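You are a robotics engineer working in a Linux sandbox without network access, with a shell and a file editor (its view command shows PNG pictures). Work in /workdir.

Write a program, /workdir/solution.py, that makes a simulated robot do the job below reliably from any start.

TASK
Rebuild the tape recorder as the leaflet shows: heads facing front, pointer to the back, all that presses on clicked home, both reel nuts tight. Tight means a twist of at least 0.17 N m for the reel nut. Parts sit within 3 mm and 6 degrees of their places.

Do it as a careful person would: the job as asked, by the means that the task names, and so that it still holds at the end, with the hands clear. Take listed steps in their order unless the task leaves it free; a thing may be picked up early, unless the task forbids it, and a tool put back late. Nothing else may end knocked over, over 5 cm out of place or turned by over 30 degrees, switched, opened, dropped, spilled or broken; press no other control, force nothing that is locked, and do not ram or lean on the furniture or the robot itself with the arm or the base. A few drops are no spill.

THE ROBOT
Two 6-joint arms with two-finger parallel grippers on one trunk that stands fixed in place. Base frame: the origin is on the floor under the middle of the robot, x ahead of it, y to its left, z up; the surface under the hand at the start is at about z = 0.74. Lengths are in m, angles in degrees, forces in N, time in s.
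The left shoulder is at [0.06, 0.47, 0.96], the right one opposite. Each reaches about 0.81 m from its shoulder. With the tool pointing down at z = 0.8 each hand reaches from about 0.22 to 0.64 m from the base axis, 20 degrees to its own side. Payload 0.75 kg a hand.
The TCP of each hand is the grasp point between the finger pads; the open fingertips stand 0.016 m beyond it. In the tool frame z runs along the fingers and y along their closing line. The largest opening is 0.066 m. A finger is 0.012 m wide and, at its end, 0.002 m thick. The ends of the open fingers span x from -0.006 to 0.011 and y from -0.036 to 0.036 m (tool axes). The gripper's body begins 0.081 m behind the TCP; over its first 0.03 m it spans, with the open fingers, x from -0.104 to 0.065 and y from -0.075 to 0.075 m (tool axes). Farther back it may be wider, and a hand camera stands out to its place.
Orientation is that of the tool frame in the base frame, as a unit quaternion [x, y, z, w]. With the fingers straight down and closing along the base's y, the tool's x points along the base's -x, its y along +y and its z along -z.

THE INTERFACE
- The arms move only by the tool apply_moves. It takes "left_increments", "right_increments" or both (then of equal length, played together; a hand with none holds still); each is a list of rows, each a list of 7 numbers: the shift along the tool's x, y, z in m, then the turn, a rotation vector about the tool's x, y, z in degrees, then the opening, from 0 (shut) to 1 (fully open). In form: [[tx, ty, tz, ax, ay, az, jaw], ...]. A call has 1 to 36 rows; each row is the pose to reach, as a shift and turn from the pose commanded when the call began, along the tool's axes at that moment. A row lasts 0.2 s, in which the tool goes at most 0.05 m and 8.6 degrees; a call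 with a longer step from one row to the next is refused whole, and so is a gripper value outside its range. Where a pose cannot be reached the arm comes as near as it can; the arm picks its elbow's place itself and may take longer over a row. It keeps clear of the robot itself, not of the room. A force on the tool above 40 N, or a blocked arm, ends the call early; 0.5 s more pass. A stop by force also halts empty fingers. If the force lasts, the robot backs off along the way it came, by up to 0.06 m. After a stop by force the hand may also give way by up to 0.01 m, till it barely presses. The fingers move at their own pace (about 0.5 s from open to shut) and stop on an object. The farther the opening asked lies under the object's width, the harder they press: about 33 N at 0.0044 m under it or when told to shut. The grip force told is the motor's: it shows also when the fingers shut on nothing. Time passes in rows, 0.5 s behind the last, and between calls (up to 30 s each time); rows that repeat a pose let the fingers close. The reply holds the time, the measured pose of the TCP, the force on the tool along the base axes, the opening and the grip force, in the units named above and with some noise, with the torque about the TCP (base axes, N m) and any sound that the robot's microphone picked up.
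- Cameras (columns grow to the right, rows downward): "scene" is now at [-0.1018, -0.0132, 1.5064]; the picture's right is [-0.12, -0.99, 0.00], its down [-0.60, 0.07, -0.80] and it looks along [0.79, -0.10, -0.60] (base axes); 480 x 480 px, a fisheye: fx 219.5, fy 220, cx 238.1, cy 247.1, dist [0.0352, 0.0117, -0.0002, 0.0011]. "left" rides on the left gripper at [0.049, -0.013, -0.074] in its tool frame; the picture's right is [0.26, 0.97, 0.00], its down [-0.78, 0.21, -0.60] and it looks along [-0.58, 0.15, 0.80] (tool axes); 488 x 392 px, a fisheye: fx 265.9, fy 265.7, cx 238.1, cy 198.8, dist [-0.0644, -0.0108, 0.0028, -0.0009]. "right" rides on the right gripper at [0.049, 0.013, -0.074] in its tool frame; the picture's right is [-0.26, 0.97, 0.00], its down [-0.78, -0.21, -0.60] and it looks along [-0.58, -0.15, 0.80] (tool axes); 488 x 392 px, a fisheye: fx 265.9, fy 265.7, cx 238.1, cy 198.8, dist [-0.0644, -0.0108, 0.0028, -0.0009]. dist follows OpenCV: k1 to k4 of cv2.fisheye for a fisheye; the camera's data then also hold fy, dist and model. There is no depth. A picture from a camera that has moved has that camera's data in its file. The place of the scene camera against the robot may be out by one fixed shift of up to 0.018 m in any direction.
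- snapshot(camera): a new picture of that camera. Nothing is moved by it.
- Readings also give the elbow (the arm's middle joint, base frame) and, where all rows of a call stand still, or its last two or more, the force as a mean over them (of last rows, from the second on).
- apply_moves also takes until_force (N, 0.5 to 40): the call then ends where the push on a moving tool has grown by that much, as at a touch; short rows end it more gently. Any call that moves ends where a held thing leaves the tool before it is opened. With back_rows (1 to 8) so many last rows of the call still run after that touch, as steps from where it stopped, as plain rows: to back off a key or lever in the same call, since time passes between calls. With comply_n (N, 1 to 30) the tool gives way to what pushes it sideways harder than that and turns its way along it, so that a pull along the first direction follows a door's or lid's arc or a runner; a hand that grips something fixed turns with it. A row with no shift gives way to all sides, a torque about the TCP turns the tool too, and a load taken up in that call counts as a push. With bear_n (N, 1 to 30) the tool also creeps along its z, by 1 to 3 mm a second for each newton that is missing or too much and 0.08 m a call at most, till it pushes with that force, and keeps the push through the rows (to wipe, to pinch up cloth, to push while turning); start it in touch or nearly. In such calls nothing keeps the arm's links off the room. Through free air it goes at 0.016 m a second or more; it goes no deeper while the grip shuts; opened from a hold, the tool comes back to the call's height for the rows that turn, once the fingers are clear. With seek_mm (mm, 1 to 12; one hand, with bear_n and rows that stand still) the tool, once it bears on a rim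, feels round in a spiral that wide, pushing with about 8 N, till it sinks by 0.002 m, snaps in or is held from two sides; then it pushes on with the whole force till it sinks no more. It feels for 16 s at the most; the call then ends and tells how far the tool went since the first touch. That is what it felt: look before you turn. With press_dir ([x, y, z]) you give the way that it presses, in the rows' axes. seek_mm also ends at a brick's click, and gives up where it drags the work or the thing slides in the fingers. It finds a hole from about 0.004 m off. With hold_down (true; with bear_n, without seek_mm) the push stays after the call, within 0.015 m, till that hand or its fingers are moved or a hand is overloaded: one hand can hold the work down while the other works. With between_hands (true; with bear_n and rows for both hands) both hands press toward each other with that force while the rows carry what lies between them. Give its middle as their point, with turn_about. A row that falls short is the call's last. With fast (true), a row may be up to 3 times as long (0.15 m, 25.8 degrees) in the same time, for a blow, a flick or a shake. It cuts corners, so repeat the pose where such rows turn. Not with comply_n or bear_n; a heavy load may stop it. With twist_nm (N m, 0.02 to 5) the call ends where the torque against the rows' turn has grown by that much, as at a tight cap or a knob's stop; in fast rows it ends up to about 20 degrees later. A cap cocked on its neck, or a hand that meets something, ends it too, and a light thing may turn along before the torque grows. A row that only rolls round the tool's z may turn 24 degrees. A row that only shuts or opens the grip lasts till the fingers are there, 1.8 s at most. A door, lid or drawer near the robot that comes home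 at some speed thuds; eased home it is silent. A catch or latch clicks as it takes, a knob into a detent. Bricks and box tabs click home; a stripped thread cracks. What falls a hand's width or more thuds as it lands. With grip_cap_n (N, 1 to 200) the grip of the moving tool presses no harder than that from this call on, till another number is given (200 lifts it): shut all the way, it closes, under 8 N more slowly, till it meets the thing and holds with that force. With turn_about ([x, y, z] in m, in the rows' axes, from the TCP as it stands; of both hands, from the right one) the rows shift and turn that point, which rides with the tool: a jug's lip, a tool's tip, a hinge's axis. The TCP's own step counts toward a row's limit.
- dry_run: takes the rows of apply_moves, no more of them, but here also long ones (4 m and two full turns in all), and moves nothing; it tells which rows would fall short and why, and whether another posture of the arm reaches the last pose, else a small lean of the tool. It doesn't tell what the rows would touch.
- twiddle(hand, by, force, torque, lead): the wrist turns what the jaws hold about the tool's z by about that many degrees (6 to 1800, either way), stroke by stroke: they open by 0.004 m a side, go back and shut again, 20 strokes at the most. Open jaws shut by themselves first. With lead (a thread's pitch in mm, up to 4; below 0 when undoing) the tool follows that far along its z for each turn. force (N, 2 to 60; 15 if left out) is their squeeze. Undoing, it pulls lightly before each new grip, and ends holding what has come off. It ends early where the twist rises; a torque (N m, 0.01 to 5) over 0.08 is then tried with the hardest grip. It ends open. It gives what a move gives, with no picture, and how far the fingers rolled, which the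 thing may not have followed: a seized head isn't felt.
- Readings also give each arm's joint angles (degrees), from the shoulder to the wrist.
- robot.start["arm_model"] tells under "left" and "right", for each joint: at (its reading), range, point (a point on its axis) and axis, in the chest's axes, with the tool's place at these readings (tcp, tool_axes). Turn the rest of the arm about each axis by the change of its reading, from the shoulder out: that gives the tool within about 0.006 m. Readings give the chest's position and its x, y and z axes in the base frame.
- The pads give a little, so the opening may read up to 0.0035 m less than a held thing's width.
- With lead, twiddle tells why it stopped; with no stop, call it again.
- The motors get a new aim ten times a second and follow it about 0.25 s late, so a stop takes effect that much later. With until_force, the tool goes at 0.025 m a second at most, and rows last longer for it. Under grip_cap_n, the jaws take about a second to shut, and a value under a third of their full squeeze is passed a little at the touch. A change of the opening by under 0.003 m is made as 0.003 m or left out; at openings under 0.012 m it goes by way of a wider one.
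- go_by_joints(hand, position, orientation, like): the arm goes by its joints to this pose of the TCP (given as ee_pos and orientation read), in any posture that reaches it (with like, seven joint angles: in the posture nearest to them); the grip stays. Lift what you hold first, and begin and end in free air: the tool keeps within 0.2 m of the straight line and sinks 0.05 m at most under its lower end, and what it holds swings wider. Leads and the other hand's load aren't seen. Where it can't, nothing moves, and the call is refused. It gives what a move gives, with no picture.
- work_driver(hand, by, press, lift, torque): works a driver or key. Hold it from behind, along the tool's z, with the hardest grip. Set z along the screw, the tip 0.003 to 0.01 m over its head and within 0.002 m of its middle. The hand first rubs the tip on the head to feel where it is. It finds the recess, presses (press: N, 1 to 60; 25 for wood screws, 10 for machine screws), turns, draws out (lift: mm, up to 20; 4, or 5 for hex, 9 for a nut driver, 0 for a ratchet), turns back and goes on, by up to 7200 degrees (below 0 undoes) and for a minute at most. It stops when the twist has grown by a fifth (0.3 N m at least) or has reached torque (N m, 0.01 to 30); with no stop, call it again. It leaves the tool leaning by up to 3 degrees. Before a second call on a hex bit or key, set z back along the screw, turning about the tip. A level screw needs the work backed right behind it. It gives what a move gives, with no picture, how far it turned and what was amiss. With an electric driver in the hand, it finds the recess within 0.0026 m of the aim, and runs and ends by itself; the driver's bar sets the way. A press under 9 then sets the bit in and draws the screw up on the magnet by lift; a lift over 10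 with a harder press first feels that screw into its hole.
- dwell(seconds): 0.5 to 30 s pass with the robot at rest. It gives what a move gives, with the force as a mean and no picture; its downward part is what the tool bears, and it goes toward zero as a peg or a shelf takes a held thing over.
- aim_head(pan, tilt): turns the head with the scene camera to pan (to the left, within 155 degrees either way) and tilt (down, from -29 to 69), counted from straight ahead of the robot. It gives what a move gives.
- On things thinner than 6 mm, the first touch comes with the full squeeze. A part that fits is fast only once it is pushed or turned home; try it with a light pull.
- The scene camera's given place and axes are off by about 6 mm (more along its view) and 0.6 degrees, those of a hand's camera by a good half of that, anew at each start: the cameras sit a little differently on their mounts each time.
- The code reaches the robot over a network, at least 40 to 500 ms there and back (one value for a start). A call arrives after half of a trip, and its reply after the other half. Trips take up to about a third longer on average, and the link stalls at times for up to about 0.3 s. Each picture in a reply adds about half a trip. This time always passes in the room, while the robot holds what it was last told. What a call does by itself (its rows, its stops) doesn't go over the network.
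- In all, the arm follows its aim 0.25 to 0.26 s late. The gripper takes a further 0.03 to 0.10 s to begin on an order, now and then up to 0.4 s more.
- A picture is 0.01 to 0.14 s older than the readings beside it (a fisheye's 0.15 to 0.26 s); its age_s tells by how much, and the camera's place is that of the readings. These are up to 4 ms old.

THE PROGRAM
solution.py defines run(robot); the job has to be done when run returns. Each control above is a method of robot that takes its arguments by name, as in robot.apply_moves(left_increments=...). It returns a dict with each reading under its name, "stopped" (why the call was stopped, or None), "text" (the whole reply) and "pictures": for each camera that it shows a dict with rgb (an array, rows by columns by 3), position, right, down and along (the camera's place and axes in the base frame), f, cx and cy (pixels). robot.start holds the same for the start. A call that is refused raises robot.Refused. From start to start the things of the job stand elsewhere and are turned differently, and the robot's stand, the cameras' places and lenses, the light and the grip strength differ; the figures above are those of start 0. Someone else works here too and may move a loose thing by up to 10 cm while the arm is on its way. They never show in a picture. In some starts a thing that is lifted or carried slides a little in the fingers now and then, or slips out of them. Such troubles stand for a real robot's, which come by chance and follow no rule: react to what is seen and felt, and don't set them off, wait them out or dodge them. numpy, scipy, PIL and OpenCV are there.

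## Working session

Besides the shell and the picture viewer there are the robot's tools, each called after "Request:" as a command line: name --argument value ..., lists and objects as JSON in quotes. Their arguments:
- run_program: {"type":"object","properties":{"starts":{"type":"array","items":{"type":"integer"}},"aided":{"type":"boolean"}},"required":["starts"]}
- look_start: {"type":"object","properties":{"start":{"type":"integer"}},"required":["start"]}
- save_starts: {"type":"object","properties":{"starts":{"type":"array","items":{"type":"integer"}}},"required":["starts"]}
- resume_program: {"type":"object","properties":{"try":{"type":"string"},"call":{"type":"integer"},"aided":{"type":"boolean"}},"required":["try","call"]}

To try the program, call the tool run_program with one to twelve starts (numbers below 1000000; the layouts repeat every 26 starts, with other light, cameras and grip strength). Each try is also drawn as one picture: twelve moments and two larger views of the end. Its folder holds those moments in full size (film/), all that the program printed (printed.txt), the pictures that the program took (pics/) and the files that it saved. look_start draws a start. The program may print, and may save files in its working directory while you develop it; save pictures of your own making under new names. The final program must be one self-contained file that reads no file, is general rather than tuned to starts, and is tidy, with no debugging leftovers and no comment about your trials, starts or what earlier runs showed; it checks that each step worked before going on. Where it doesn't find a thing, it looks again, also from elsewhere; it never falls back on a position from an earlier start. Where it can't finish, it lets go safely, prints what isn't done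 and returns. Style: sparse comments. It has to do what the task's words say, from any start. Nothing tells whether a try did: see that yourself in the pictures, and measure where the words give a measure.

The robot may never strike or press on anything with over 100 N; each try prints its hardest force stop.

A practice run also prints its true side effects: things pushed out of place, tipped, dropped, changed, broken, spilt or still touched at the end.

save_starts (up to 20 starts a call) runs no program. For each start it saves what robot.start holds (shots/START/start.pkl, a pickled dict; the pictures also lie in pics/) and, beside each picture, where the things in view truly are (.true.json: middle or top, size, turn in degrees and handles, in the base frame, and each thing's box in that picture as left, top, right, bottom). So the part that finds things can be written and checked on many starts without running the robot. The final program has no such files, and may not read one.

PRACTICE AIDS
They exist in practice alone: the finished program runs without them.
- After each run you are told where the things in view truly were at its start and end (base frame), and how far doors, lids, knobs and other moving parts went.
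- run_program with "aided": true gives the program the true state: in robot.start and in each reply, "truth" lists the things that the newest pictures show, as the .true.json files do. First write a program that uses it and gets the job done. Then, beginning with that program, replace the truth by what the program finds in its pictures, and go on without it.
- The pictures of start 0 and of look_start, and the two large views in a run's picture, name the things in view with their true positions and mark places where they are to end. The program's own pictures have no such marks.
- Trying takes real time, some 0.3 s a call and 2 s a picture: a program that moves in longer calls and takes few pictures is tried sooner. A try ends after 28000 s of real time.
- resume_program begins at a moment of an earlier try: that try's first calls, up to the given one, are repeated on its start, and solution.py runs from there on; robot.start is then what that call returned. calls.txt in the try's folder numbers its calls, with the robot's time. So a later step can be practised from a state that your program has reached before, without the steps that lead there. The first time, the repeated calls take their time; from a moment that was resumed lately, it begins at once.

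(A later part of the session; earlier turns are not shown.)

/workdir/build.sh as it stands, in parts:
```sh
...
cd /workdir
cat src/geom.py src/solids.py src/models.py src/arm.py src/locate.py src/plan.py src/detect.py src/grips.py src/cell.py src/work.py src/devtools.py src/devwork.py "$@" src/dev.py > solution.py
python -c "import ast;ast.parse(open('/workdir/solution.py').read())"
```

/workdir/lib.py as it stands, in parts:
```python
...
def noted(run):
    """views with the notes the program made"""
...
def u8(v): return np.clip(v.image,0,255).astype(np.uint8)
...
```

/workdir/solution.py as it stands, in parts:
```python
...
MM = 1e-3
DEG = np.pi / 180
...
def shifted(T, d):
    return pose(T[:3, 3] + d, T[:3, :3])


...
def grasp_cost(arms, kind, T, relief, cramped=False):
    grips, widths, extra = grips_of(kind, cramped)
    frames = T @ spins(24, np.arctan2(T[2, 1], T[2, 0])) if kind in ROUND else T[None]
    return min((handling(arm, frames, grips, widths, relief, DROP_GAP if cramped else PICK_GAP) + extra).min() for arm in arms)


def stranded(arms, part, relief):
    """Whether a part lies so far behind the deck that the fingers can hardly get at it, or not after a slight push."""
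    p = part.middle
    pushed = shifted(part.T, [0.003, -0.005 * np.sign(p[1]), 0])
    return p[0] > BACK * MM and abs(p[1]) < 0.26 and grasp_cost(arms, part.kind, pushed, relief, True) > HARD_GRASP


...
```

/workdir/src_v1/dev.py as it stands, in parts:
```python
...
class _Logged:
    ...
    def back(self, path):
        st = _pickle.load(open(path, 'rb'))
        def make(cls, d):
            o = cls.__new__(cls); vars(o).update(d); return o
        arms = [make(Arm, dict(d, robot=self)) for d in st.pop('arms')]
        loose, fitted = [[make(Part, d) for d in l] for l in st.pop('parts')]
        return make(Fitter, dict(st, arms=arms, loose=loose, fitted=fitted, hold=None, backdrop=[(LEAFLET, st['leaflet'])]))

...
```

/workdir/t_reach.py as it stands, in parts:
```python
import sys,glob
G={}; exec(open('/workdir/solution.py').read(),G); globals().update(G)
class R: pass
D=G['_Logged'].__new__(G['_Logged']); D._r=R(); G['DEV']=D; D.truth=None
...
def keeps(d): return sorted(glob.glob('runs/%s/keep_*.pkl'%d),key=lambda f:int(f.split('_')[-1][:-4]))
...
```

```bash
cd /workdir && sed -n 1,57p runs/021_start358/out.txt | cut -c1-170; echo ...; sed -n 449,620p runs/021_start358/out.txt | cut -c1-190
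```

```text
1 t5 l travel miss [-1.8 -0.8  0.5  0.5 -0.2  0.2] F [ 7. -2.  0.] open 66.0 
2 t9 r travel miss [-1.8  1.4 -0.2 -0.   0.6 -0.4] F [1. 1. 2.] open 66.0 
3 look r sup 0.67 corr [ 0.1 -7.1 -4.5 -0.1  0.2  0.2]
4 t13 r travel miss [ 0.4 -1.8  0.7  0.2 -0.3  0.2] F [ -3. -12.  -1.] open 66.0 
5 look r sup 0.74 corr [ 2.   0.4 -1.6 -0.1  0.  -0.4]
6 t19 r travel miss [ 0.1  0.1  2.7 -0.2 -0.2  0.3] F [6. 1. 2.] open 66.0 
7 t22 l travel miss [-1.   0.   1.4 -0.   0.5 -0.3] F [-4.  6.  0.] open 66.0 
8 look l sup 0.78 corr [-0.2 -0.9  0.1  0.  -0.1 -0.3]
9 t25 l travel miss [ 1.4  1.2 -1.4 -0.3 -0.2 -0.3] F [ 5. -5. -1.] open 66.0 
10 look l sup 0.70 corr [-0.1 -1.8 -1.6 -0.2 -0.   0. ]
11 t29 l travel miss [-0.   1.1 -4.4  0.1  0.1  0.2] F [-7.  3. -0.] open 66.0 
12 look l sup 0.75 corr [-2.3  1.1  1.7  0.3  0.2  0.2]
13 t33 l travel miss [-0.6  1.5  1.9 -0.2  0.   0.4] F [-11.   3.   0.] open 66.0 
14 look l sup 0.78 corr [ 0.   1.5 -2.6 -0.  -0.   0. ]
15 t36 l travel miss [ 1.   1.4  1.3  0.1 -0.1  0.1] F [-8.  4.  1.] open 66.0 
16 look l sup 0.87 corr [-0.4  2.2 -0.4 -0.1 -0.1  0.1]
17 t42 l travel miss [ 0.6 -0.5  3.  -0.1 -0.3  0.1] F [-4.  4.  1.] open 66.0 
18 look l sup 0.93 corr [-0.5 -0.9 -0.7  0.1 -0.2 -0. ]
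19 t47 l travel miss [-0.7  0.5 -3.4  0.   0.3 -0.1] F [ 9. -9. -1.] open 66.0 
20 look l sup 0.82 corr [ 1.6  1.   0.5  0.   0.6 -0.1]
21 t52 l travel miss [-2.2 -3.1  1.9 -0.8  0.8  0. ] F [ 0. -2.  2.] open 66.0 
22 look l sup 0.74 corr [-1.9 -2.  -3.2  0.1 -0.9  0.2]
24 t61 l travel miss [-0.3  0.7  5.2  0.9 -0.7  0. ] F [ 6. -1.  1.] open 66.0 
25 t65 r travel miss [ 1.5  0.7 -4.2  0.   0.1 -0.4] F [1. 0. 3.] open 66.0 
26 look r sup 0.72 corr [ 0.3  2.8  0.3 -0.   0.1  0.2]
27 t68 r travel miss [ 0.1 -0.4 -0.2  0.   0.   0.1] F [ 4.  2. -1.] open 66.0 
28 look r sup 0.68 corr [ 0.4 -0.9  1.3 -0.1  0.   0. ]
29 t72 r travel miss [ 0.4  0.6  1.4 -0.3 -0.   0.1] F [3. 0. 0.] open 66.0 
30 look r sup 0.65 corr [-0.2  0.7 -1.8  0.6  0.4 -0.2]
31 t75 r travel miss [ 0.9 -0.  -0.5  0.2  0.1 -0.1] F [-7.  3. -1.] open 66.0 
32 look r sup 0.78 corr [-0.5  0.8  1.  -0.1  0.1  0.1]
33 t79 r travel miss [ 0.5  0.8  0.6 -0.1  0.  -0.1] F [-11.   2.  -0.] open 66.0 
34 look r sup 0.79 corr [-1.5  0.8 -1.  -0.1  0.2  0.1]
35 t82 r travel miss [-0.7  1.4 -0.7 -0.2 -0.   0.1] F [-9. -1. -2.] open 66.0 
36 look r sup 0.84 corr [-0.9 -1.9 -0.1  0.  -0.   0. ]
37 t88 r travel miss [-2.5  1.2  3.4  0.3 -0.3  0.4] F [2. 1. 3.] open 66.0 
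38 look r sup 0.94 corr [-1.8 -0.6 -1.4 -0.1 -0.1 -0.2]
39 t94 r travel miss [-0.6  0.3  0.9 -0.2 -0.1 -0.4] F [ 7.  1. -1.] open 66.0 
40 look r sup 0.82 corr [3.3 0.3 1.5 0.2 0.3 0.2]
      found 23336 lead 23336 red reel at [ 65.5 318.1  14.9] yaw -20 tilt 0 TRUE off [ 1.  -0.1 -1.2] yaw -20 tilt 0
      found 26681 lead 26681 silver reel at [  65.3 -318.    14.9] yaw 20 tilt 0 TRUE off [ 1.2  0.  -1.2] yaw 20 tilt 0
      found 1915 lead 673 black head at [-55.  290.1  15.2] yaw 1 tilt 3 TRUE off [ 0.5 -0.1 -0.5] yaw 0 tilt 0
      found 2135 lead 534 blue head at [-54.8 328.   16.2] yaw 1 tilt 2 TRUE off [ 0.3  0.  -1.5] yaw 0 tilt 0
      found 23573 lead 23573 cover at [-111.9  403.8    5.3] yaw -9 tilt 9 TRUE off [-0.6  0.2  0.4] yaw 172 tilt 8
      found 15504 lead 15504 platform at [ 75.3 204.6   6.2] yaw 3 tilt 0 TRUE off [ 0.2 -0.6 -0.5] yaw 0 tilt 0
      found 16502 lead 16502 platform at [168.1 -85.7  -5.4] yaw 0 tilt 0 TRUE off [-92.6 289.7  11.1] yaw 0 tilt 0
      found 2710 lead 1028 pinch roller at [-188.7 -236.7    6.9] yaw -5 tilt 0 TRUE off [-1.8 -0.3 -0.2] yaw -85 tilt 0
      found 3832 lead 644 nut at [-143.  -219.5    7. ] yaw 0 tilt 0 TRUE off [-1.5 -0.5 -0.3] yaw 0 tilt 0
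      found 3649 lead 994 nut at [-143.9 -282.     7. ] yaw -1 tilt 0 TRUE off [-0.6 -0.  -0.3] yaw 0 tilt 0
      found 2726 lead 1854 guide roller at [-176.5  -83.8    6.9] yaw 0 tilt 0 TRUE off [-1.  -0.2 -0.2] yaw -163 tilt 0
      found 1965 lead 1557 guide roller at [-159.4 -345.8    6.9] yaw -1 tilt 0 TRUE off [-0.1 -0.2 -0.2] yaw 46 tilt 0
      found 6948 lead 3882 knob at [167.6 192.9  -2.8] yaw 115 tilt 0 TRUE off [-0.1  0.1  0.5] yaw 115 tilt 0
      found 1576 lead 536 cap at [ -59.6 -374.7    5. ] yaw -1 tilt 0 TRUE off [ 0.1 -1.3 -0.3] yaw 81 tilt 0
      found 2253 lead 341 cap at [  34.4 -185.2    5. ] yaw -0 tilt 0 TRUE off [ 0.1  0.2 -0.3] yaw 114 tilt 0
      found 2218 lead 418 red head at [-54.7 252.6  15.5] yaw -1 tilt 1 TRUE off [ 0.2 -0.6 -0.8] yaw 0 tilt 0
      found 1969 lead 348 cap at [ 203.8 -169.4   -6.6] yaw 0 tilt 0 TRUE off [-0.3 -0.6  0.3] yaw -25 tilt 0
loose 17
...
===== platform
Trying again: no hand can take the platform to its place.
Trying again: no hand can take the platform to its place.
490 t1066 l travel miss [-0.2  0.3 -0.8  0.2 -0.4 -0.2] F [14. -5. -2.] open 65.6 
491 look l sup 0.82 corr [-0.7 -1.5  0.9  0.5 -0.2 -0. ]
492 t1072 l travel miss [ 0.5 -1.3  2.  -0.3  0.2  0.2] F [ 2. -3. -3.] open 65.6 
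493 look l sup 0.91 corr [ 0.2  1.6 -0.5 -0.5  0.1 -0.1]
494 t1080 l travel miss [ 0.3  3.3 -1.3  0.6  0.   0.1] F [-15.   5.   1.] open 65.6 
495 look l sup 0.79 corr [-0.2  1.5  0.4 -0.  -0.2  0.1]
496 t1086 l travel miss [ 1.5 -1.8 -0.8 -0.4  0.3 -0.2] F [ 9. -8. -2.] open 65.6 
497 look l sup 0.88 corr [ 0.2 -0.4  0.1  0.   0.4 -0.2]
498 t1095 l travel miss [-1.1  0.2  3.9 -0.1 -0.3 -0.2] F [-14.   8.   2.] open 65.6 
499 look l sup 0.79 corr [-0.4 -1.3 -0.1  0.1 -0.3  0.1]
500 t1098 l travel miss [ 0.9 -1.3 -0.2  0.1  0.2  0. ] F [ 6. -5. -2.] open 65.6 
501 look l sup 0.85 corr [ 0.6  0.1 -0.4 -0.   0.3  0.1]
502 t1107 l travel miss [-2.7  0.5 -1.   0.1  0.1  0.3] F [ 7. -1.  1.] open 65.6 
503 t1112 r travel miss [ 2.5 -2.  -0.5 -0.2 -0.2 -0.2] F [-9. -4.  1.] open 65.7 
504 look r sup 0.72 corr [ 2.4  0.2 -1.4  0.2  0.4 -0.3]
505 t1118 r travel miss [ 0.4 -1.7 -0.   0.1  0.2  0.2] F [6. 2. 2.] open 65.7 
506 t1124 l travel miss [-0.1 -0.6  0.9  0.3 -0.  -0.3] F [-11.   1.   2.] open 65.6 
507 look l sup 0.89 corr [ 0.1 -1.6  0.   0.1 -0.2 -0.1]
508 t1134 l travel miss [ 1.2 -2.9  1.7 -0.3 -0.1  0. ] F [ 3. -5. -3.] open 65.6 
509 look l sup 0.83 corr [-1.   2.1  0.8 -0.2  0.2 -0. ]
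510 t1138 l travel miss [-0.3 -1.4 -0.7 -0.2 -0.1  0.4] F [ 7. -5. -2.] open 65.6 
511 look l sup 0.77 corr [ 0.5 -1.7  0.7  0.3  0.1  0. ]
512 t1144 l travel miss [-0.   2.8 -1.6 -0.   0.4 -0.2] F [-3.  9.  0.] open 65.6 
513 look l sup 0.70 corr [ 1.6  2.3 -3.1 -0.6 -0.1 -0.3]
514 t1147 l travel miss [-0.7  0.8 -0.3  0.1 -0.2 -0. ] F [ 3. -4. -2.] open 65.6 
515 look l sup 0.77 corr [ 0.1  0.2  1.8  0.4 -0.1  0.2]
516 t1152 l travel miss [-0.6  1.1  2.  -0.  -0.3  0.4] F [ 6. -1.  0.] open 65.6 
517 t1156 r travel miss [-1.7  2.  -3.  -0.3  0.2 -0. ] F [-11.  -2.  -0.] open 65.7 
518 look r sup 0.79 corr [ 0.2 -0.2  4.   0.2 -1.2  0.2]
519 t1159 r travel miss [ 2.1 -0.2  2.9 -0.1 -0.3  0.1] F [0. 0. 2.] open 65.7 
520 look r sup 0.64 corr [ 1.5  0.9 -2.8 -0.3  1.5 -0.1]
521 t1168 r travel miss [-1.7  1.  -0.1  0.3 -0.1 -0.3] F [5. 1. 1.] open 65.7 
522 t1172 l travel miss [-0.1  0.9 -2.2  0.5  0.1 -0.5] F [-7. -2.  0.] open 65.6 
523 look l sup 0.76 corr [-1.5 -1.  -1.   0.1 -0.   0. ]
524 t1178 l travel miss [ 2.1 -1.1  1.2 -0.1 -0.1  0.2] F [6. 0. 1.] open 65.6 
525 t1181 r travel miss [ 1.8  1.6 -1.3 -0.   0.3  0.1] F [-5. -5. -0.] open 65.7 
526 look r sup 0.82 corr [-1.8  2.1  1.6  0.8 -1.3  0.1]
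527 t1186 r travel miss [-3.6 -2.5 -2.4 -0.4  0.6 -0.2] F [3. 3. 0.] open 65.7 
528 look r sup 0.64 corr [ 0.5 -0.1 -3.3 -0.1 -0.5 -0. ]
529 t1191 r travel miss [ 1.4  0.2  1.6  0.1 -0.5  0.3] F [-1.  0.  1.] open 65.7 
530 look r sup 0.76 corr [ 0.4 -1.5  1.8 -0.2  0.1 -0.1]
531 t1200 r travel miss [ 1.5 -2.1  3.2  0.2 -0.4  0.1] F [-9. -1.  1.] open 65.7 
532 look r sup 0.85 corr [-1.7  1.4  2.5  0.2  0.5  0.1]
533 t1205 r travel miss [-1.6  3.1  1.3 -0.3  0.4 -0.2] F [6. 2. 2.] open 65.7 
534 t1209 l travel miss [-1.3  1.7 -1.  -0.1  0.1  0.2] F [1. 0. 3.] open 65.6 
535 look l sup 0.75 corr [ 1.6 -1.2 -0.  -0.2  0.1  0. ]
536 t1214 l travel miss [-0.7 -3.8  1.2  0.1 -0.2 -0.3] F [-1.  0. -4.] open 65.6 
537 t1217 r travel miss [-1.6  1.1 -0.8  0.3  0.7 -0.3] F [ 1. -1.  3.] open 65.7 
538 look r sup 0.72 corr [ 3.4  1.6 -3.3 -0.3 -0.4 -0.1]
539 t1225 r travel miss [ 0.  -0.   1.7 -0.4 -0.2  0. ] F [-13.   2.   1.] open 65.7 
540 look r sup 0.58 corr [-2.7 -4.2  2.2 -0.1  0.  -0.1]
541 t1230 r travel miss [ 0.1 -0.  -0.5 -0.1 -0.2 -0. ] F [ 8. -1. -3.] open 65.7 
542 look r sup 0.91 corr [ 1.5  0.2 -0.4  0.1  0.   0.1]
543 t1233 r travel miss [-0.3  1.3 -1.9  0.1  0.2  0.4] F [ 5. -3. -2.] open 65.7 
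544 look r sup 0.88 corr [-0.3  0.6 -0.7 -0.1  0.1  0.1]
545 t1238 r travel miss [ 1.2 -2.3  2.4 -0.1  0.1 -0.2] F [-6.  3.  2.] open 65.7 
546 look r sup 0.84 corr [-0.6  1.9  0.7  0.   0.1 -0. ]
547 t1242 r travel miss [-1.1 -2.1 -0.4 -0.2 -0.1  0.2] F [ 6. -4. -4.] open 65.7 
548 look r sup 0.75 corr [ 0.8  0.1 -0.3 -0.  -0.   0.1]
549 t1245 r travel miss [0.  2.3 0.2 0.3 0.2 0.1] F [ 4. -5. -3.] open 65.7 
550 look r sup 0.71 corr [-0.5  0.1  1.9 -0.1 -0.  -0.1]
551 t1250 r travel miss [-1.8 -1.9 -2.4 -0.1  0.3 -0.4] F [-8.  6.  1.] open 65.7 
552 look r sup 0.76 corr [ 0.2 -1.6 -3.5  0.2  0.1  0.1]
553 t1257 r travel miss [ 2.4  3.2  5.9  0.6 -0.8 -0. ] F [-2. -1.  1.] open 65.7 
554 look r sup 0.79 corr [-1.6 -2.   0.7 -0.2 -0.2 -0.2]
555 t1263 r travel miss [-1.3 -0.9  2.7 -0.2  0.2  0.3] F [ 6. -0.  1.] open 65.7 
556 t1268 l travel miss [-1.1 -2.1  0.1 -0.1  0.  -0.1] F [-12.   5.   1.] open 65.6 
557 look l sup 0.80 corr [-1.7  1.9  0.7  0.1  0.1  0.1]
558 t1273 l travel miss [ 0.2  2.5 -0.5  0.1  0.1  0.1] F [13. -3. -4.] open 65.6 
559 look l sup 0.81 corr [-0.8 -0.1  0.  -0.  -0.3 -0. ]
560 t1276 l travel miss [-0.1 -1.5  2.1 -0.4  0.2  0.2] F [ 7. -6. -3.] open 65.6 
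561 look l sup 0.86 corr [ 2.2  0.4  0.4  0.1  0.5 -0. ]
562 t1285 l travel miss [ 0.8  0.9  0.6  0.2 -0.2 -0.4] F [ 7. -1.  1.] open 65.6 
563 t1292 r travel miss [ 3.4 -2.2  2.5  0.1  0.1 -0.1] F [-12. -13.  -0.] open 65.7 
564 look r sup 0.84 corr [-1.3  1.1 -0.1  0.1  0.4 -0.1]
565 t1296 r travel miss [ 1.1  0.2  1.3  0.4  0.2 -0.3] F [ 8.  8. -1.] open 65.7 
566 look r sup 0.83 corr [ 1.5  0.3 -0.2 -0.2  0.3  0. ]
      found 14516 lead 14516 platform at [166.7 -84.9  -5.4] yaw -1 tilt 0 TRUE off [ 0.8 -1.1  0.1] yaw 2 tilt 0
567 t1302 r travel miss [-1.5 -0.8 -1.4 -0.1  0.   0.4] F [-10.  -5.   1.] open 65.7 
568 look r sup 0.66 corr [ 0.4  1.2 -2.4 -0.   1.1 -0. ]
569 t1305 r travel miss [-1.4  0.6  0.2 -0.3 -0.2  0.1] F [-15.  -7.  -0.] open 65.7 
570 look r sup 0.74 corr [-2.6 -0.7  0.2  0.  -0.3 -0. ]
      found 16702 lead 16702 platform at [163.9 -86.2  -5.4] yaw 1 tilt 0 TRUE off [3.6 0.2 0.1] yaw 2 tilt 0
   plan platform cost 6.6 right SEAT w 52 [167 -86  -2] hd -172 lean -10 -> [ 51 -71  80] hd 59 lean -10 cramped
571 t1313 r travel miss [-0.2 -0.5  0.8  0.1 -0.1 -0.3] F [-16.  -7.   1.] open 65.7 
572 look r sup 0.58 corr [-1.3 -0.7  1.4 -0.  -0.4  0.2]
      sighted 0.76 [-0.3 -0.3 -0.8 -0.  -0.  -0. ] platform at [163.6 -86.5  -6.2] yaw 1 tilt 0 TRUE off [3.9 0.5 0.9] yaw 2 tilt 0
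575 t1318 r above [-1.6 -1.2 -0.9] F [18.  8. -4.] open 65.7 
576 t1319 r at the grasp [ 0.4 -0.2 -1.1] F [-16.  -7.   2.] open 65.7 
580 look r sup 0.65 corr [ 0.1  1.2  0.8 -0.1 -0.2  0.4]
      refit 0.62 [-0.8  0.5 -0.5  0.4  5.2  0.1]
581 t1332 r travel miss [-2.6 -1.  -5.  -0.5  0.7 -0. ] F [-6. -4.  0.] open 52.4 
582 look r sup 0.00 corr [0. 0. 0. 0. 0. 0.]
      refit 0.67 [ 0.8 -0.  -0.2 -0.1 -2.6 -0.1]
      over platform at [ 49.8 -70.2 116.9] yaw -127 tilt 2 TRUE off [6.7 3.2 0.8] yaw -127 tilt 1
586 t1339 r peck platform aim [0. 0.] level 0.0 landed [ 2.1  1.8 -0.5] F [ 2. -0.  6.] open 52.4 
587 t1341 r peck platform aim [-0.6 -0.5] level -0.3 landed [ 0.8  0.9 -0.7] F [-8. -4.  4.] open 52.2 
588 t1344 r peck platform aim [-1.1 -1. ] level -0.4 landed [ 1.3  1.6 -1.5] F [6. 4. 6.] open 52.2 
589 t1346 r peck platform aim [-1.6 -1.6] level -0.6 landed [ 0.7  0.9 -2.2] F [6. 4. 7.] open 52.1 
590 t1348 r   deeper [ 3.3  5.  -5.1] F [-10.  -5.   5.] open 52.1 
591 t1350 r down [ 8.4 10.6 17.3] F [-1. -0. 15.] open 52.0 
592 t1352 r wiggle [ 7.5 10.2 17.8] F [10.  6. 10.] open 52.0 
593 t1354 r wiggle [ 5.4 10.7 18.4] F [-6. -2.  3.] open 52.0 
594 t1356 r wiggle [ 4.4 10.6 18.5] F [6. 5. 8.] open 51.9 
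595 t1358 r wiggle [ 6.8  8.9 18.4] F [-1. -1.  8.] open 51.9 
596 t1361 r wiggle [ 5.7  8.7 19. ] F [-2.  0.  4.] open 51.9 
597 t1363 r wiggle [ 5.9  9.6 18.3] F [8. 5. 8.] open 51.9 
603 look r sup 0.77 corr [ 4.2  1.3  0.5  0.6 -0.4 -0.5]
      on post [  6.3   4.1 -93.4   6.7   6.7   6.4] [-0.7 -0.7 24.5  0.   0.2 -0. ] platform at [ 51.5 -68.7 100.3] yaw -127 tilt 0 TRUE off [16.   8.7 -7.6] yaw -132 tilt 56
604 t1375 r travel miss [ 1.1  0.9  0.4 -0.1 -0.3  0.1] F [3. 1. 3.] open 65.9 
605 look r sup 0.72 corr [-1.3 -0.8  1.9 -0.4  0.1  0. ]
      on post [ 8.7  6.6  4.3  1.7  5.2 10.9] [-0.3 -0.7 31.   0.6  0.7 -0. ] platform at [ 52.  -68.7 106.8] yaw -127 tilt 1 TRUE off [ 15.5   8.7 -14.1] yaw -132 tilt 56
606 t1380 r travel miss [ 0.6  1.7  0.6  0.3 -0.3  0.3] F [ 1. -0.  3.] open 65.9 
607 look r sup 0.54 corr [ 1.2  0.3 -0.5  0.2 -0.1 -0. ]
      on post [13.1  9.7 10.1  7.4  5.1 13.8] [-1.7  0.7 32.9  0.8 -0.1  0. ] platform at [ 50.5 -67.4 108.7] yaw -127 tilt 1 TRUE off [ 17.    7.4 -16. ] yaw -132 tilt 56
609 t1392 r travel miss [ 0.9  1.9  4.5  0.9 -0.2 -0.4] F [ 0. -2.  3.] open 65.9 
610 look r sup 0.64 corr [-0.  -0.8 -1.1 -0.  -0.7  0.2]
      on post [18.9  7.9  8.6  6.4  9.5  8.4] [-1.2 -0.5 -3.7 -0.3  0.   0. ] platform at [ 51.  -68.4  72. ] yaw -127 tilt 0 TRUE off [16.5  8.4 20.7] yaw -132 tilt 56
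611 t1395 r travel miss [-0.9 -3.1 -3.5 -0.4  0.5 -0. ] F [-0. -1.  2.] open 65.9 
612 look r sup 0.62 corr [ 0.7  0.1 -0.5 -0.1  0.   0.1]
Trying again: the platform is not on its post.
616 t1405 r travel miss [-1.6 -0.8 -1.7 -0.9 -0.1  0.1] F [-11.  -2.   0.] open 65.9 
617 look r sup 0.62 corr [ 0.6 -2.3 -1.6  0.3  0.4 -0.3]
618 t1409 r travel miss [ 3.   0.6  2.3  0.5 -0.  -0.2] F [6. 2. 2.] open 65.9 
619 look r sup 0.83 corr [ 0.2  1.8  1.  -0.5  0.1  0.1]
      found 2116 lead 687 platform at [ 67.3 -57.3  98.9] yaw 29 tilt 117 TRUE off [ 0.2 -2.7 -6.2] yaw -132 tilt 56
   plan platform cost 8.9 right rest w 52 [ 67 -58  99] hd 56 lean +2 -> [-110 -330   26] hd -60 lean -24 
620 t1422 r travel miss [-1.6 -0.9 -1.8 -0.1  0.4 -0.1] F [-1.  0.  2.] open 65.9 
621 look r sup 0.76 corr [-0.9  1.4 -0.5  0.6 -0.3 -0.2]
      sighted 0.38 [ 3.8  0.8  0.2  0.6  0.1 -8.5] platform at [ 70.5 -56.   99.1] yaw 21 tilt 117 TRUE off [-3.  -4.  -6.4] yaw -132 tilt 56
Trying again: the platform is not where it was.
622 t1427 r travel miss [ 2.2  1.6  4.2 -0.1 -0.4  0.2] F [ 2.  2. -3.] open 65.9 
623 look r sup 0.82 corr [-1.3  0.3 -0.6 -0.1  0.6  0. ]
624 t1430 r travel miss [ 0.1  1.3  0.3  0.6 -0.  -0.2] F [ 8.  8. -1.] open 65.9 
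625 look r sup 0.76 corr [ 1.5  0.  -1.1 -0.3  0.2 -0. ]
626 t1438 r travel miss [-1.3 -0.1  1.8 -0.3 -0.4  0.2] F [-1. -0. -4.] open 65.9 
627 look r sup 0.83 corr [-1.1 -0.1  0.7  0.3 -0.1  0. ]
628 t1442 r travel miss [-1.7  2.2 -3.3  0.   0.6  0.1] F [ 9. 10. -0.] open 65.9 
629 look r sup 0.84 corr [ 0.5 -0.1 -0.4 -0.2  0.1 -0. ]
630 t1449 r travel miss [ 0.8 -2.4  0.8 -0.2 -0.1  0. ] F [ 9.  4. -0.] open 65.9 
631 look r sup 0.78 corr [ 0.7  0.2  0.7  0.3 -0.4  0.1]
632 t1452 r travel miss [ 0.4 -2.   0.  -0.1 -0.1 -0.1] F [ 7.  5. -1.] open 65.9 
633 look r sup 0.83 corr [-0.5  0.2 -0.7 -0.   0.  -0.1]
      found 1358 lead 3012 platform at [-28.5 -14.8  94.1] yaw 179 tilt 90 TRUE off [ 81.   82.8 -18.4] yaw 10 tilt 0
634 t1458 r travel miss [-0.  -0.7  0.1  0.1  0.2 -0.1] F [-5. -4.  0.] open 65.9 
635 look r sup 0.83 corr [-0.  -0.3  0.3 -0.  -0.2 -0.1]
636 t1463 r travel miss [ 0.1 -0.1 -0.7  0.1  0.3  0.2] F [ -5. -11.   0.] open 65.9 
637 look r sup 0.86 corr [-0.5  0.5 -1.  -0.2  0.3 -0. ]
638 t1472 r travel miss [ 0.5  1.4 -0.  -0.1 -0.3 -0.2] F [9. 7. 1.] open 65.9 
639 look r sup 0.82 corr [ 0.1 -0.5  0.5  0.2 -0.3  0.1]
640 t1477 r travel miss [-0.5  0.6  0.4  0.1 -0.  -0. ] F [-5. -5. -2.] open 65.9 
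641 look r sup 0.82 corr [ 1.1 -1.7  0.3 -0.4 -0.3  0. ]
642 t1485 r travel miss [ 0.6 -0.9  1.4  0.1 -0.1  0.1] F [7. 6. 1.] open 65.9 
643 look r sup 0.82 corr [-0.2  1.8 -0.9  0.4  0.3  0. ]
644 t1491 r travel miss [-2.   0.1  0.  -0.3 -0.1 -0. ] F [ -9. -12.  -2.] open 65.9 
645 look r sup 0.82 corr [ 1.1 -1.3 -0.  -0.3 -0.3 -0.1]
      found 1006 lead 917 platform at [ 56.9 -48.4  94.1] yaw 31 tilt 90 TRUE off [ 10.6 -11.6  -1.4] yaw -132 tilt 56
646 t1497 r travel miss [ 1.8 -1.7  0.1 -0.4 -0.1 -0.3] F [11.  3. -1.] open 65.9 
647 look r sup 0.61 corr [-0.2 -1.2 -1.3  0.   0.4  0.1]
648 t1501 r travel miss [-0.2  0.2 -1.2  0.3  0.3 -0.1] F [-13.  -9.  -3.] open 65.9 
649 look r sup 0.79 corr [ 0.9  1.4  1.1 -0.3 -0.1 -0.1]
650 t1511 r travel miss [ 1.1 -0.6 -0.6 -0.5 -0.2  0.2] F [14.  3. -1.] open 65.9 
651 look r sup 0.77 corr [-1.2 -0.7 -1.2  0.  -0.1  0. ]
652 t1516 r travel miss [-0.5  2.9  0.6  0.3  0.3  0.1] F [ 1.  1. -4.] open 65.9 
653 look r sup 0.83 corr [-0.8  1.2  1.4  0.3 -0.3  0. ]
654 t1524 r travel miss [-0.5 -1.  -0.3  0.  -0.3  0.1] F [10.  4. -0.] open 65.9 
655 look r sup 0.82 corr [-0.1  1.   0.3  0.2  0.5 -0. ]
656 t1527 r travel miss [ 0.7 -0.3  0.3  0.3  0.3  0. ] F [ 7.  4. -0.] open 65.9 
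657 look r sup 0.83 corr [ 0.  -0.1 -1.1  0.  -0.  -0. ]
```

```bash
cd /workdir && ./build.sh exp/full.py && cp solution.py dev_build.py && cp final_v1.py solution.py && sed -i 's#/workdir/solution.py#/workdir/dev_build.py#' t_reach.py && sed -i 's#> solution.py#> dev_build.py#; s#/workdir/solution.py#/workdir/dev_build.py#' build.sh && cat > t_22.py <<'E'
from t_reach import *
for d in ('021_start358','021_start332'):
  for K in keeps(d)[:1]+keeps(d)[-6:-4]:
    cell=D.back(K)
    for part in cell.loose:
        p=part.middle
        if p[0]>.1 and abs(p[1])<.1:
            relief=cell.relief(part); sg=np.sign(p[1])
            c=[grasp_cost(cell.arms,part.kind,shifted(part.T,np.array([x,-y*sg,0])*MM),relief,True) for x,y in ((0,0),(3,5),(-3,5),(3,-3),(0,10))]
            print(K,len(cell.fitted),part.kind,(p/MM).round(),'tilt %.0f'%(part.tilt/DEG),np.array(c),stranded(cell.arms,part,relief),flush=True)
E
timeout 300 python -u t_22.py; cat src/locate.py; grep -n "STEPS" -A14 src/models.py | head -40; cat lib.py | head -60
```

```text
runs/021_start358/keep_40.pkl 0 platform [168. -86.  -5.] tilt 0 [3.9 3.6 4.3 2.5 6.2] False
runs/021_start358/keep_489.pkl 12 platform [164. -87.  -5.] tilt 0 [inf 6.4 6.4 4.7 5.7] True
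runs/021_start332/keep_39.pkl 0 platform [168. -85.  -5.] tilt 0 [6.3 4.7 4.9 4.6 inf] True


# ---------------------------------------------------------------- finding the bench

def mat_colour(rgb):
    """From 0 to 1: how much a colour is that of the teal mat."""
    r, g, b = np.moveaxis(rgb + 12, -1, 0)
    return np.clip((np.minimum(g, b * 1.12) / r - 1.12) / 0.2, 0, 1)


def mat_samples(eye, hiders=()):
    """Points in and round the mat, with +1 where the eye should see the mat and -1 where not."""
    x, y = np.meshgrid(np.arange(-0.25, 0.2, 0.012), np.arange(-0.45, 0.45, 0.012))
    points = np.c_[x.ravel(), y.ravel(), np.zeros(x.size)]
    rays = unit(points - eye)
    on_mat = cast(eye, rays, [(BENCH, np.eye(4))])[2] == TEAL
    free = cast(eye, rays, list(hiders))[3] < 0
    return points[free], np.where(on_mat, 1.0, -1.0)[free]


def mat_agreement(view, teal, points, signs, cameras):
    scores = []
    for T in cameras:
        uv = view.project(points, T)
        seen = view.inside(uv)
        u, v = uv[seen].round().astype(int).T
        scores.append(teal[v, u] @ signs[seen])
    return np.array(scores)


def find_bench(view):
    """The bench frame in the base frame, roughly, from the scene camera."""
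    teal = cv2.GaussianBlur(mat_colour(view.image), (0, 0), 1.5) - 0.3
    best = np.array([0.5, 0.0, 0.0])
    for span, n in (((0.2, 0.3, 0.0), (11, 15, 1)), ((0.04, 0.04, 0.3), (5, 5, 9)), ((0.02, 0.02, 0.06), (7, 7, 7))):
        grid = np.stack(np.meshgrid(*[np.linspace(-s, s, k) for s, k in zip(span, n)]), -1).reshape(-1, 3) + best
        frames = [pose([x, y, 0.751], about_z(a)) for x, y, a in np.vstack([best, grid])]
        points, signs = mat_samples((inv(frames[0]) @ view.T)[:3, 3])
        best = grid[mat_agreement(view, teal, points, signs, [inv(F) @ view.T for F in frames[1:]]).argmax()]
    return pose([*best[:2], 0.751], about_z(best[2]))


def rough_camera(view):
    """Turn a camera that is several degrees off until the mat lies where it should."""
    h, w = view.image.shape[:2]
    uv = np.stack(np.meshgrid(np.arange(0, w, 4), np.arange(0, h, 4)), -1)
    free = cast(view.T[:3, 3], view.rays(uv.reshape(-1, 2)), view.carried())[3].reshape(uv.shape[:2]) < 0
    teal = cv2.GaussianBlur(mat_colour(view.image) - 0.4, (0, 0), 2) * cv2.resize(free.astype(np.float32), (w, h))
    points, signs = mat_samples(view.T[:3, 3])
    for span in (7.5, 2.5):
        steps = np.linspace(-span, span, 7) * DEG
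        turns = np.stack(np.meshgrid(steps, steps, steps), -1).reshape(-1, 3)
        cameras = [nudged(view.T, np.r_[0, 0, 0, t]) for t in turns]
        view.T = cameras[mat_agreement(view, teal, points, signs, cameras).argmax()]


def fit_camera(view, guess, spread, known, others, reach):
    """Move the camera until the bench and the known parts lie on the picture. Gives the stiffness and the support."""
    stiffness = np.linalg.inv(spread)
    while True:
        edges = Edges(view, [(BENCH, np.eye(4))] + known, others + view.carried(), reach)
        d, H = best_nudge([edges], view.T[:3, 3], stiffness, -gap(view.T, guess), reach * np.array([0.5, 0.35, 0.25]))
        edges.offset = edges.offset - (edges.slopes(view.T[:3, 3]) @ d)[:, None]
        view.T = nudged(view.T, -d)
        if reach <= 4:
            return H - stiffness, edges.support() / max(edges.weight.sum(), 20)
        reach = max(4, int(reach * 0.55))


def locate(arm, view, landmarks=(), others=()):
    """Fix the camera's place from the picture and let the arm learn from it."""
    guess, _, spread = arm.expected()
    unsure = np.sqrt(np.trace(spread[3:, 3:])) * view.f[0]
    before = view.T
    for wide in (unsure > 8, True):
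        view.T = before
        if wide:
            rough_camera(view)
        reach = 24 if wide else int(np.clip(3 * unsure, 7, 24))
        gained, support = fit_camera(view, guess, spread, [] if wide else list(landmarks), list(others), reach)
        if support > 0.5:
            arm.learn(view.T, gained)
            return support
    view.T = before
    return 0.0
121:STEPS = [(kind, [seat((HEAD_X, y), BLOCK)], 9.0, True) for kind, y in zip(HEADS, HEAD_Y)] + [
122-    ('cover', [seat(COVER_AT, 18.0)], 8.9, True),
123-    ('pinch roller', [seat(POSTS[2], 12.2)], 21.7, False),
124-    ('guide roller', [seat(p, 12.2) for p in POSTS[:2]], 21.7, False),
125-    ('cap', [seat(p, 26.4) for p in POSTS], 7.5, True),
126-    ('knob', [seat(SHAFT, 3.2)], 9.4, True),
127-    ('platform', [seat(p, 1.6) for p in SPINDLES], 33.6, False),
128-    ('red reel', [seat(SPINDLES[0], 13.9)], 21.3, False),
129-    ('silver reel', [seat(SPINDLES[1], 13.9)], 21.3, False),
130-    ('nut', [seat(p, 30.7) for p in SPINDLES], 4.5, False)]
131-# A nut's seat is the start of its thread.
132-THREAD, PITCH = 6 * MM, 1 * MM
import re
for _f in ['geom','solids','models','arm','locate','plan','detect','grips','devtools']: exec(open(f'/workdir/src/{_f}.py').read())
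from util import *
np.set_printoptions(precision=2,suppress=True,linewidth=200)
def draw(view, edge_sets, sc=2, roi=None):
    im=cv2.resize(np.clip(view.image,0,255).astype(np.uint8),None,fx=sc,fy=sc,interpolation=cv2.INTER_CUBIC)
    for e in edge_sets:
        ok=(e.strength*np.exp(-.5*e.offset**2)).max(1,initial=0)
        for p,o in zip(e.uv,ok):
            q=(p+.5)*sc-.5
            cv2.circle(im,(int(q[0]*16),int(q[1]*16)),12,(0,255,0) if o>.4 else (255,0,255),-1,cv2.LINE_AA,4)
    if roi is not None:
        x,y,r=roi; im=cv2.getRectSubPix(im,(int(2*r*sc),int(2*r*sc)),(float(x*sc),float(y*sc)))
    return im[::-1,::-1]
def render(view, placed):
    h,w=view.image.shape[:2]
    uv=np.stack(np.meshgrid(np.arange(w),np.arange(h)),-1).reshape(-1,2)
    _,sh,p,_=cast(view.T[:3,3],view.rays(uv),placed)
    return (PAINTS[p,:3]*np.exp(-.7*sh[:,None])).reshape(h,w,3).clip(0,255).astype(np.uint8)
def views(run):
    out={};last=None
    for n,name,kw,res in load(run):
        if isinstance(res,dict) and 't' in res: last=res
        if isinstance(res,dict):
            for c,p in res.get('pictures',{}).items():
                v=View(p);v.name=c;v.read=last;v.T0=v.T.copy();v.truth=res.get('truth');v.n=n
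                if c!='scene': v.tool=pose(last[c+'_ee_pos'],Rotation.from_quat(last[c+'_orientation']).as_matrix());v.open=last[c+'_opening']
                out[n if n else c]=v
    return out
def noted(run):
    """views with the notes the program made"""
    out=[];v=None;last=None
    for n,name,kw,res in load(run):
        if isinstance(res,dict) and 't' in res: last=res
        if name=='snapshot':
            c=kw['camera'];v=View(res['pictures'][c]);v.name=c;v.n=n;v.truth=res.get('truth');v.read=last;v.T0=v.T.copy()
        if name=='view':
            v.label=kw['label'];v.info=res;v.T=res['T'].copy()
            if 'mount' in res: v.riders=[(s,inv(res['mount'])@T) for s,T in fingers(res['opening'])]
            out.append(v)
    return out
def u8(v): return np.clip(v.image,0,255).astype(np.uint8)
def crop(v,p,r,size=240,im=None,gamma=1):
    uv=v.project(np.asarray(p,float)); rp=r/np.linalg.norm(p-v.T[:3,3])*v.f[0]
    s=size/(2*rp); M=np.array([[-s,0,size/2+s*uv[0]],[0,-s,size/2+s*uv[1]]])
    out=cv2.warpAffine(u8(v) if im is None else im,M,(size,size),flags=cv2.INTER_CUBIC)
    return (255*(out/255.)**gamma).astype(np.uint8),M
LAY=pickle.load(open('/workdir/layouts.pkl','rb'))
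def origin(s):
    o=LAY[s%26][0]; return np.array([0.4765 if o[0] < .5 else 0.5265, round(o[1] / .025) * .025, 0.7513])
S9=[0,1,2,3,6,8,11,12,13,14,17,19]
```

```bash
cd /workdir && cat util.py | head -30; cat > t_23.py <<'E'
from lib import *
import sys
run,start=int(sys.argv[1]),int(sys.argv[2]); want=[int(a) for a in sys.argv[3:]]
ims=[]
for v in noted((run,start)):
    if v.n in want:
        im=(255*(u8(v)/255.)**.7).astype(np.uint8)[::-1,::-1].copy(); cv2.putText(im,'%d sup %.2f'%(v.n,v.info['support']),(5,20),0,.6,(0,255,0),2); ims.append(im)
while len(ims)%3: ims.append(ims[0]*0)
from PIL import Image
Image.fromarray(np.vstack([np.hstack(ims[i:i+3]) for i in range(0,len(ims),3)])).save('v/a.png')
E
timeout 200 python t_23.py 21 358 580 582 603 607 619 621; grep -c "sup 0.00" runs/02[1]_*/out.txt runs/018_*/out.txt
```

```text
import pickle, glob, numpy as np, cv2
def rundir(n): return glob.glob('/workdir/runs/%03d_*' % n)[0] if isinstance(n,int) else '/workdir/runs/%03d_start%d' % n
def load(n):
    out=[]
    with open(rundir(n)+'/log.pkl','rb') as f:
        while True:
            try: out.append(pickle.load(f))
            except EOFError: break
    return out
def mont(ims, cols, out, sc=1, labels=None):
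    L=[]
    for i,a in enumerate(ims):
        if sc!=1: a=cv2.resize(a,None,fx=sc,fy=sc,interpolation=cv2.INTER_CUBIC if sc>1 else cv2.INTER_AREA)
        a=np.ascontiguousarray(a).copy()
        if labels is not None: cv2.putText(a,str(labels[i]),(3,14),0,0.5,(255,255,0),1)
        L.append(a)
    H=max(a.shape[0] for a in L);W=max(a.shape[1] for a in L)
    rows=(len(L)+cols-1)//cols
    M=np.zeros((rows*H,cols*W,3),np.uint8)
    for i,a in enumerate(L): M[i//cols*H:i//cols*H+a.shape[0],i%cols*W:i%cols*W+a.shape[1]]=a
    cv2.imwrite(out,M[...,::-1])
runs/021_start314/out.txt:0
runs/021_start317/out.txt:0
runs/021_start320/out.txt:1
runs/021_start321/out.txt:0
runs/021_start325/out.txt:2
runs/021_start328/out.txt:2
runs/021_start329/out.txt:1
runs/021_start331/out.txt:4
runs/021_start332/out.txt:1
runs/021_start334/out.txt:6
runs/021_start337/out.txt:17
runs/021_start358/out.txt:2
runs/018_start234/out.txt:0
runs/018_start235/out.txt:1
runs/018_start236/out.txt:15
runs/018_start237/out.txt:1
runs/018_start239/out.txt:0
runs/018_start242/out.txt:0
runs/018_start243/out.txt:0
runs/018_start244/out.txt:2
runs/018_start247/out.txt:1
runs/018_start249/out.txt:0
runs/018_start251/out.txt:8
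runs/018_start252/out.txt:0
```

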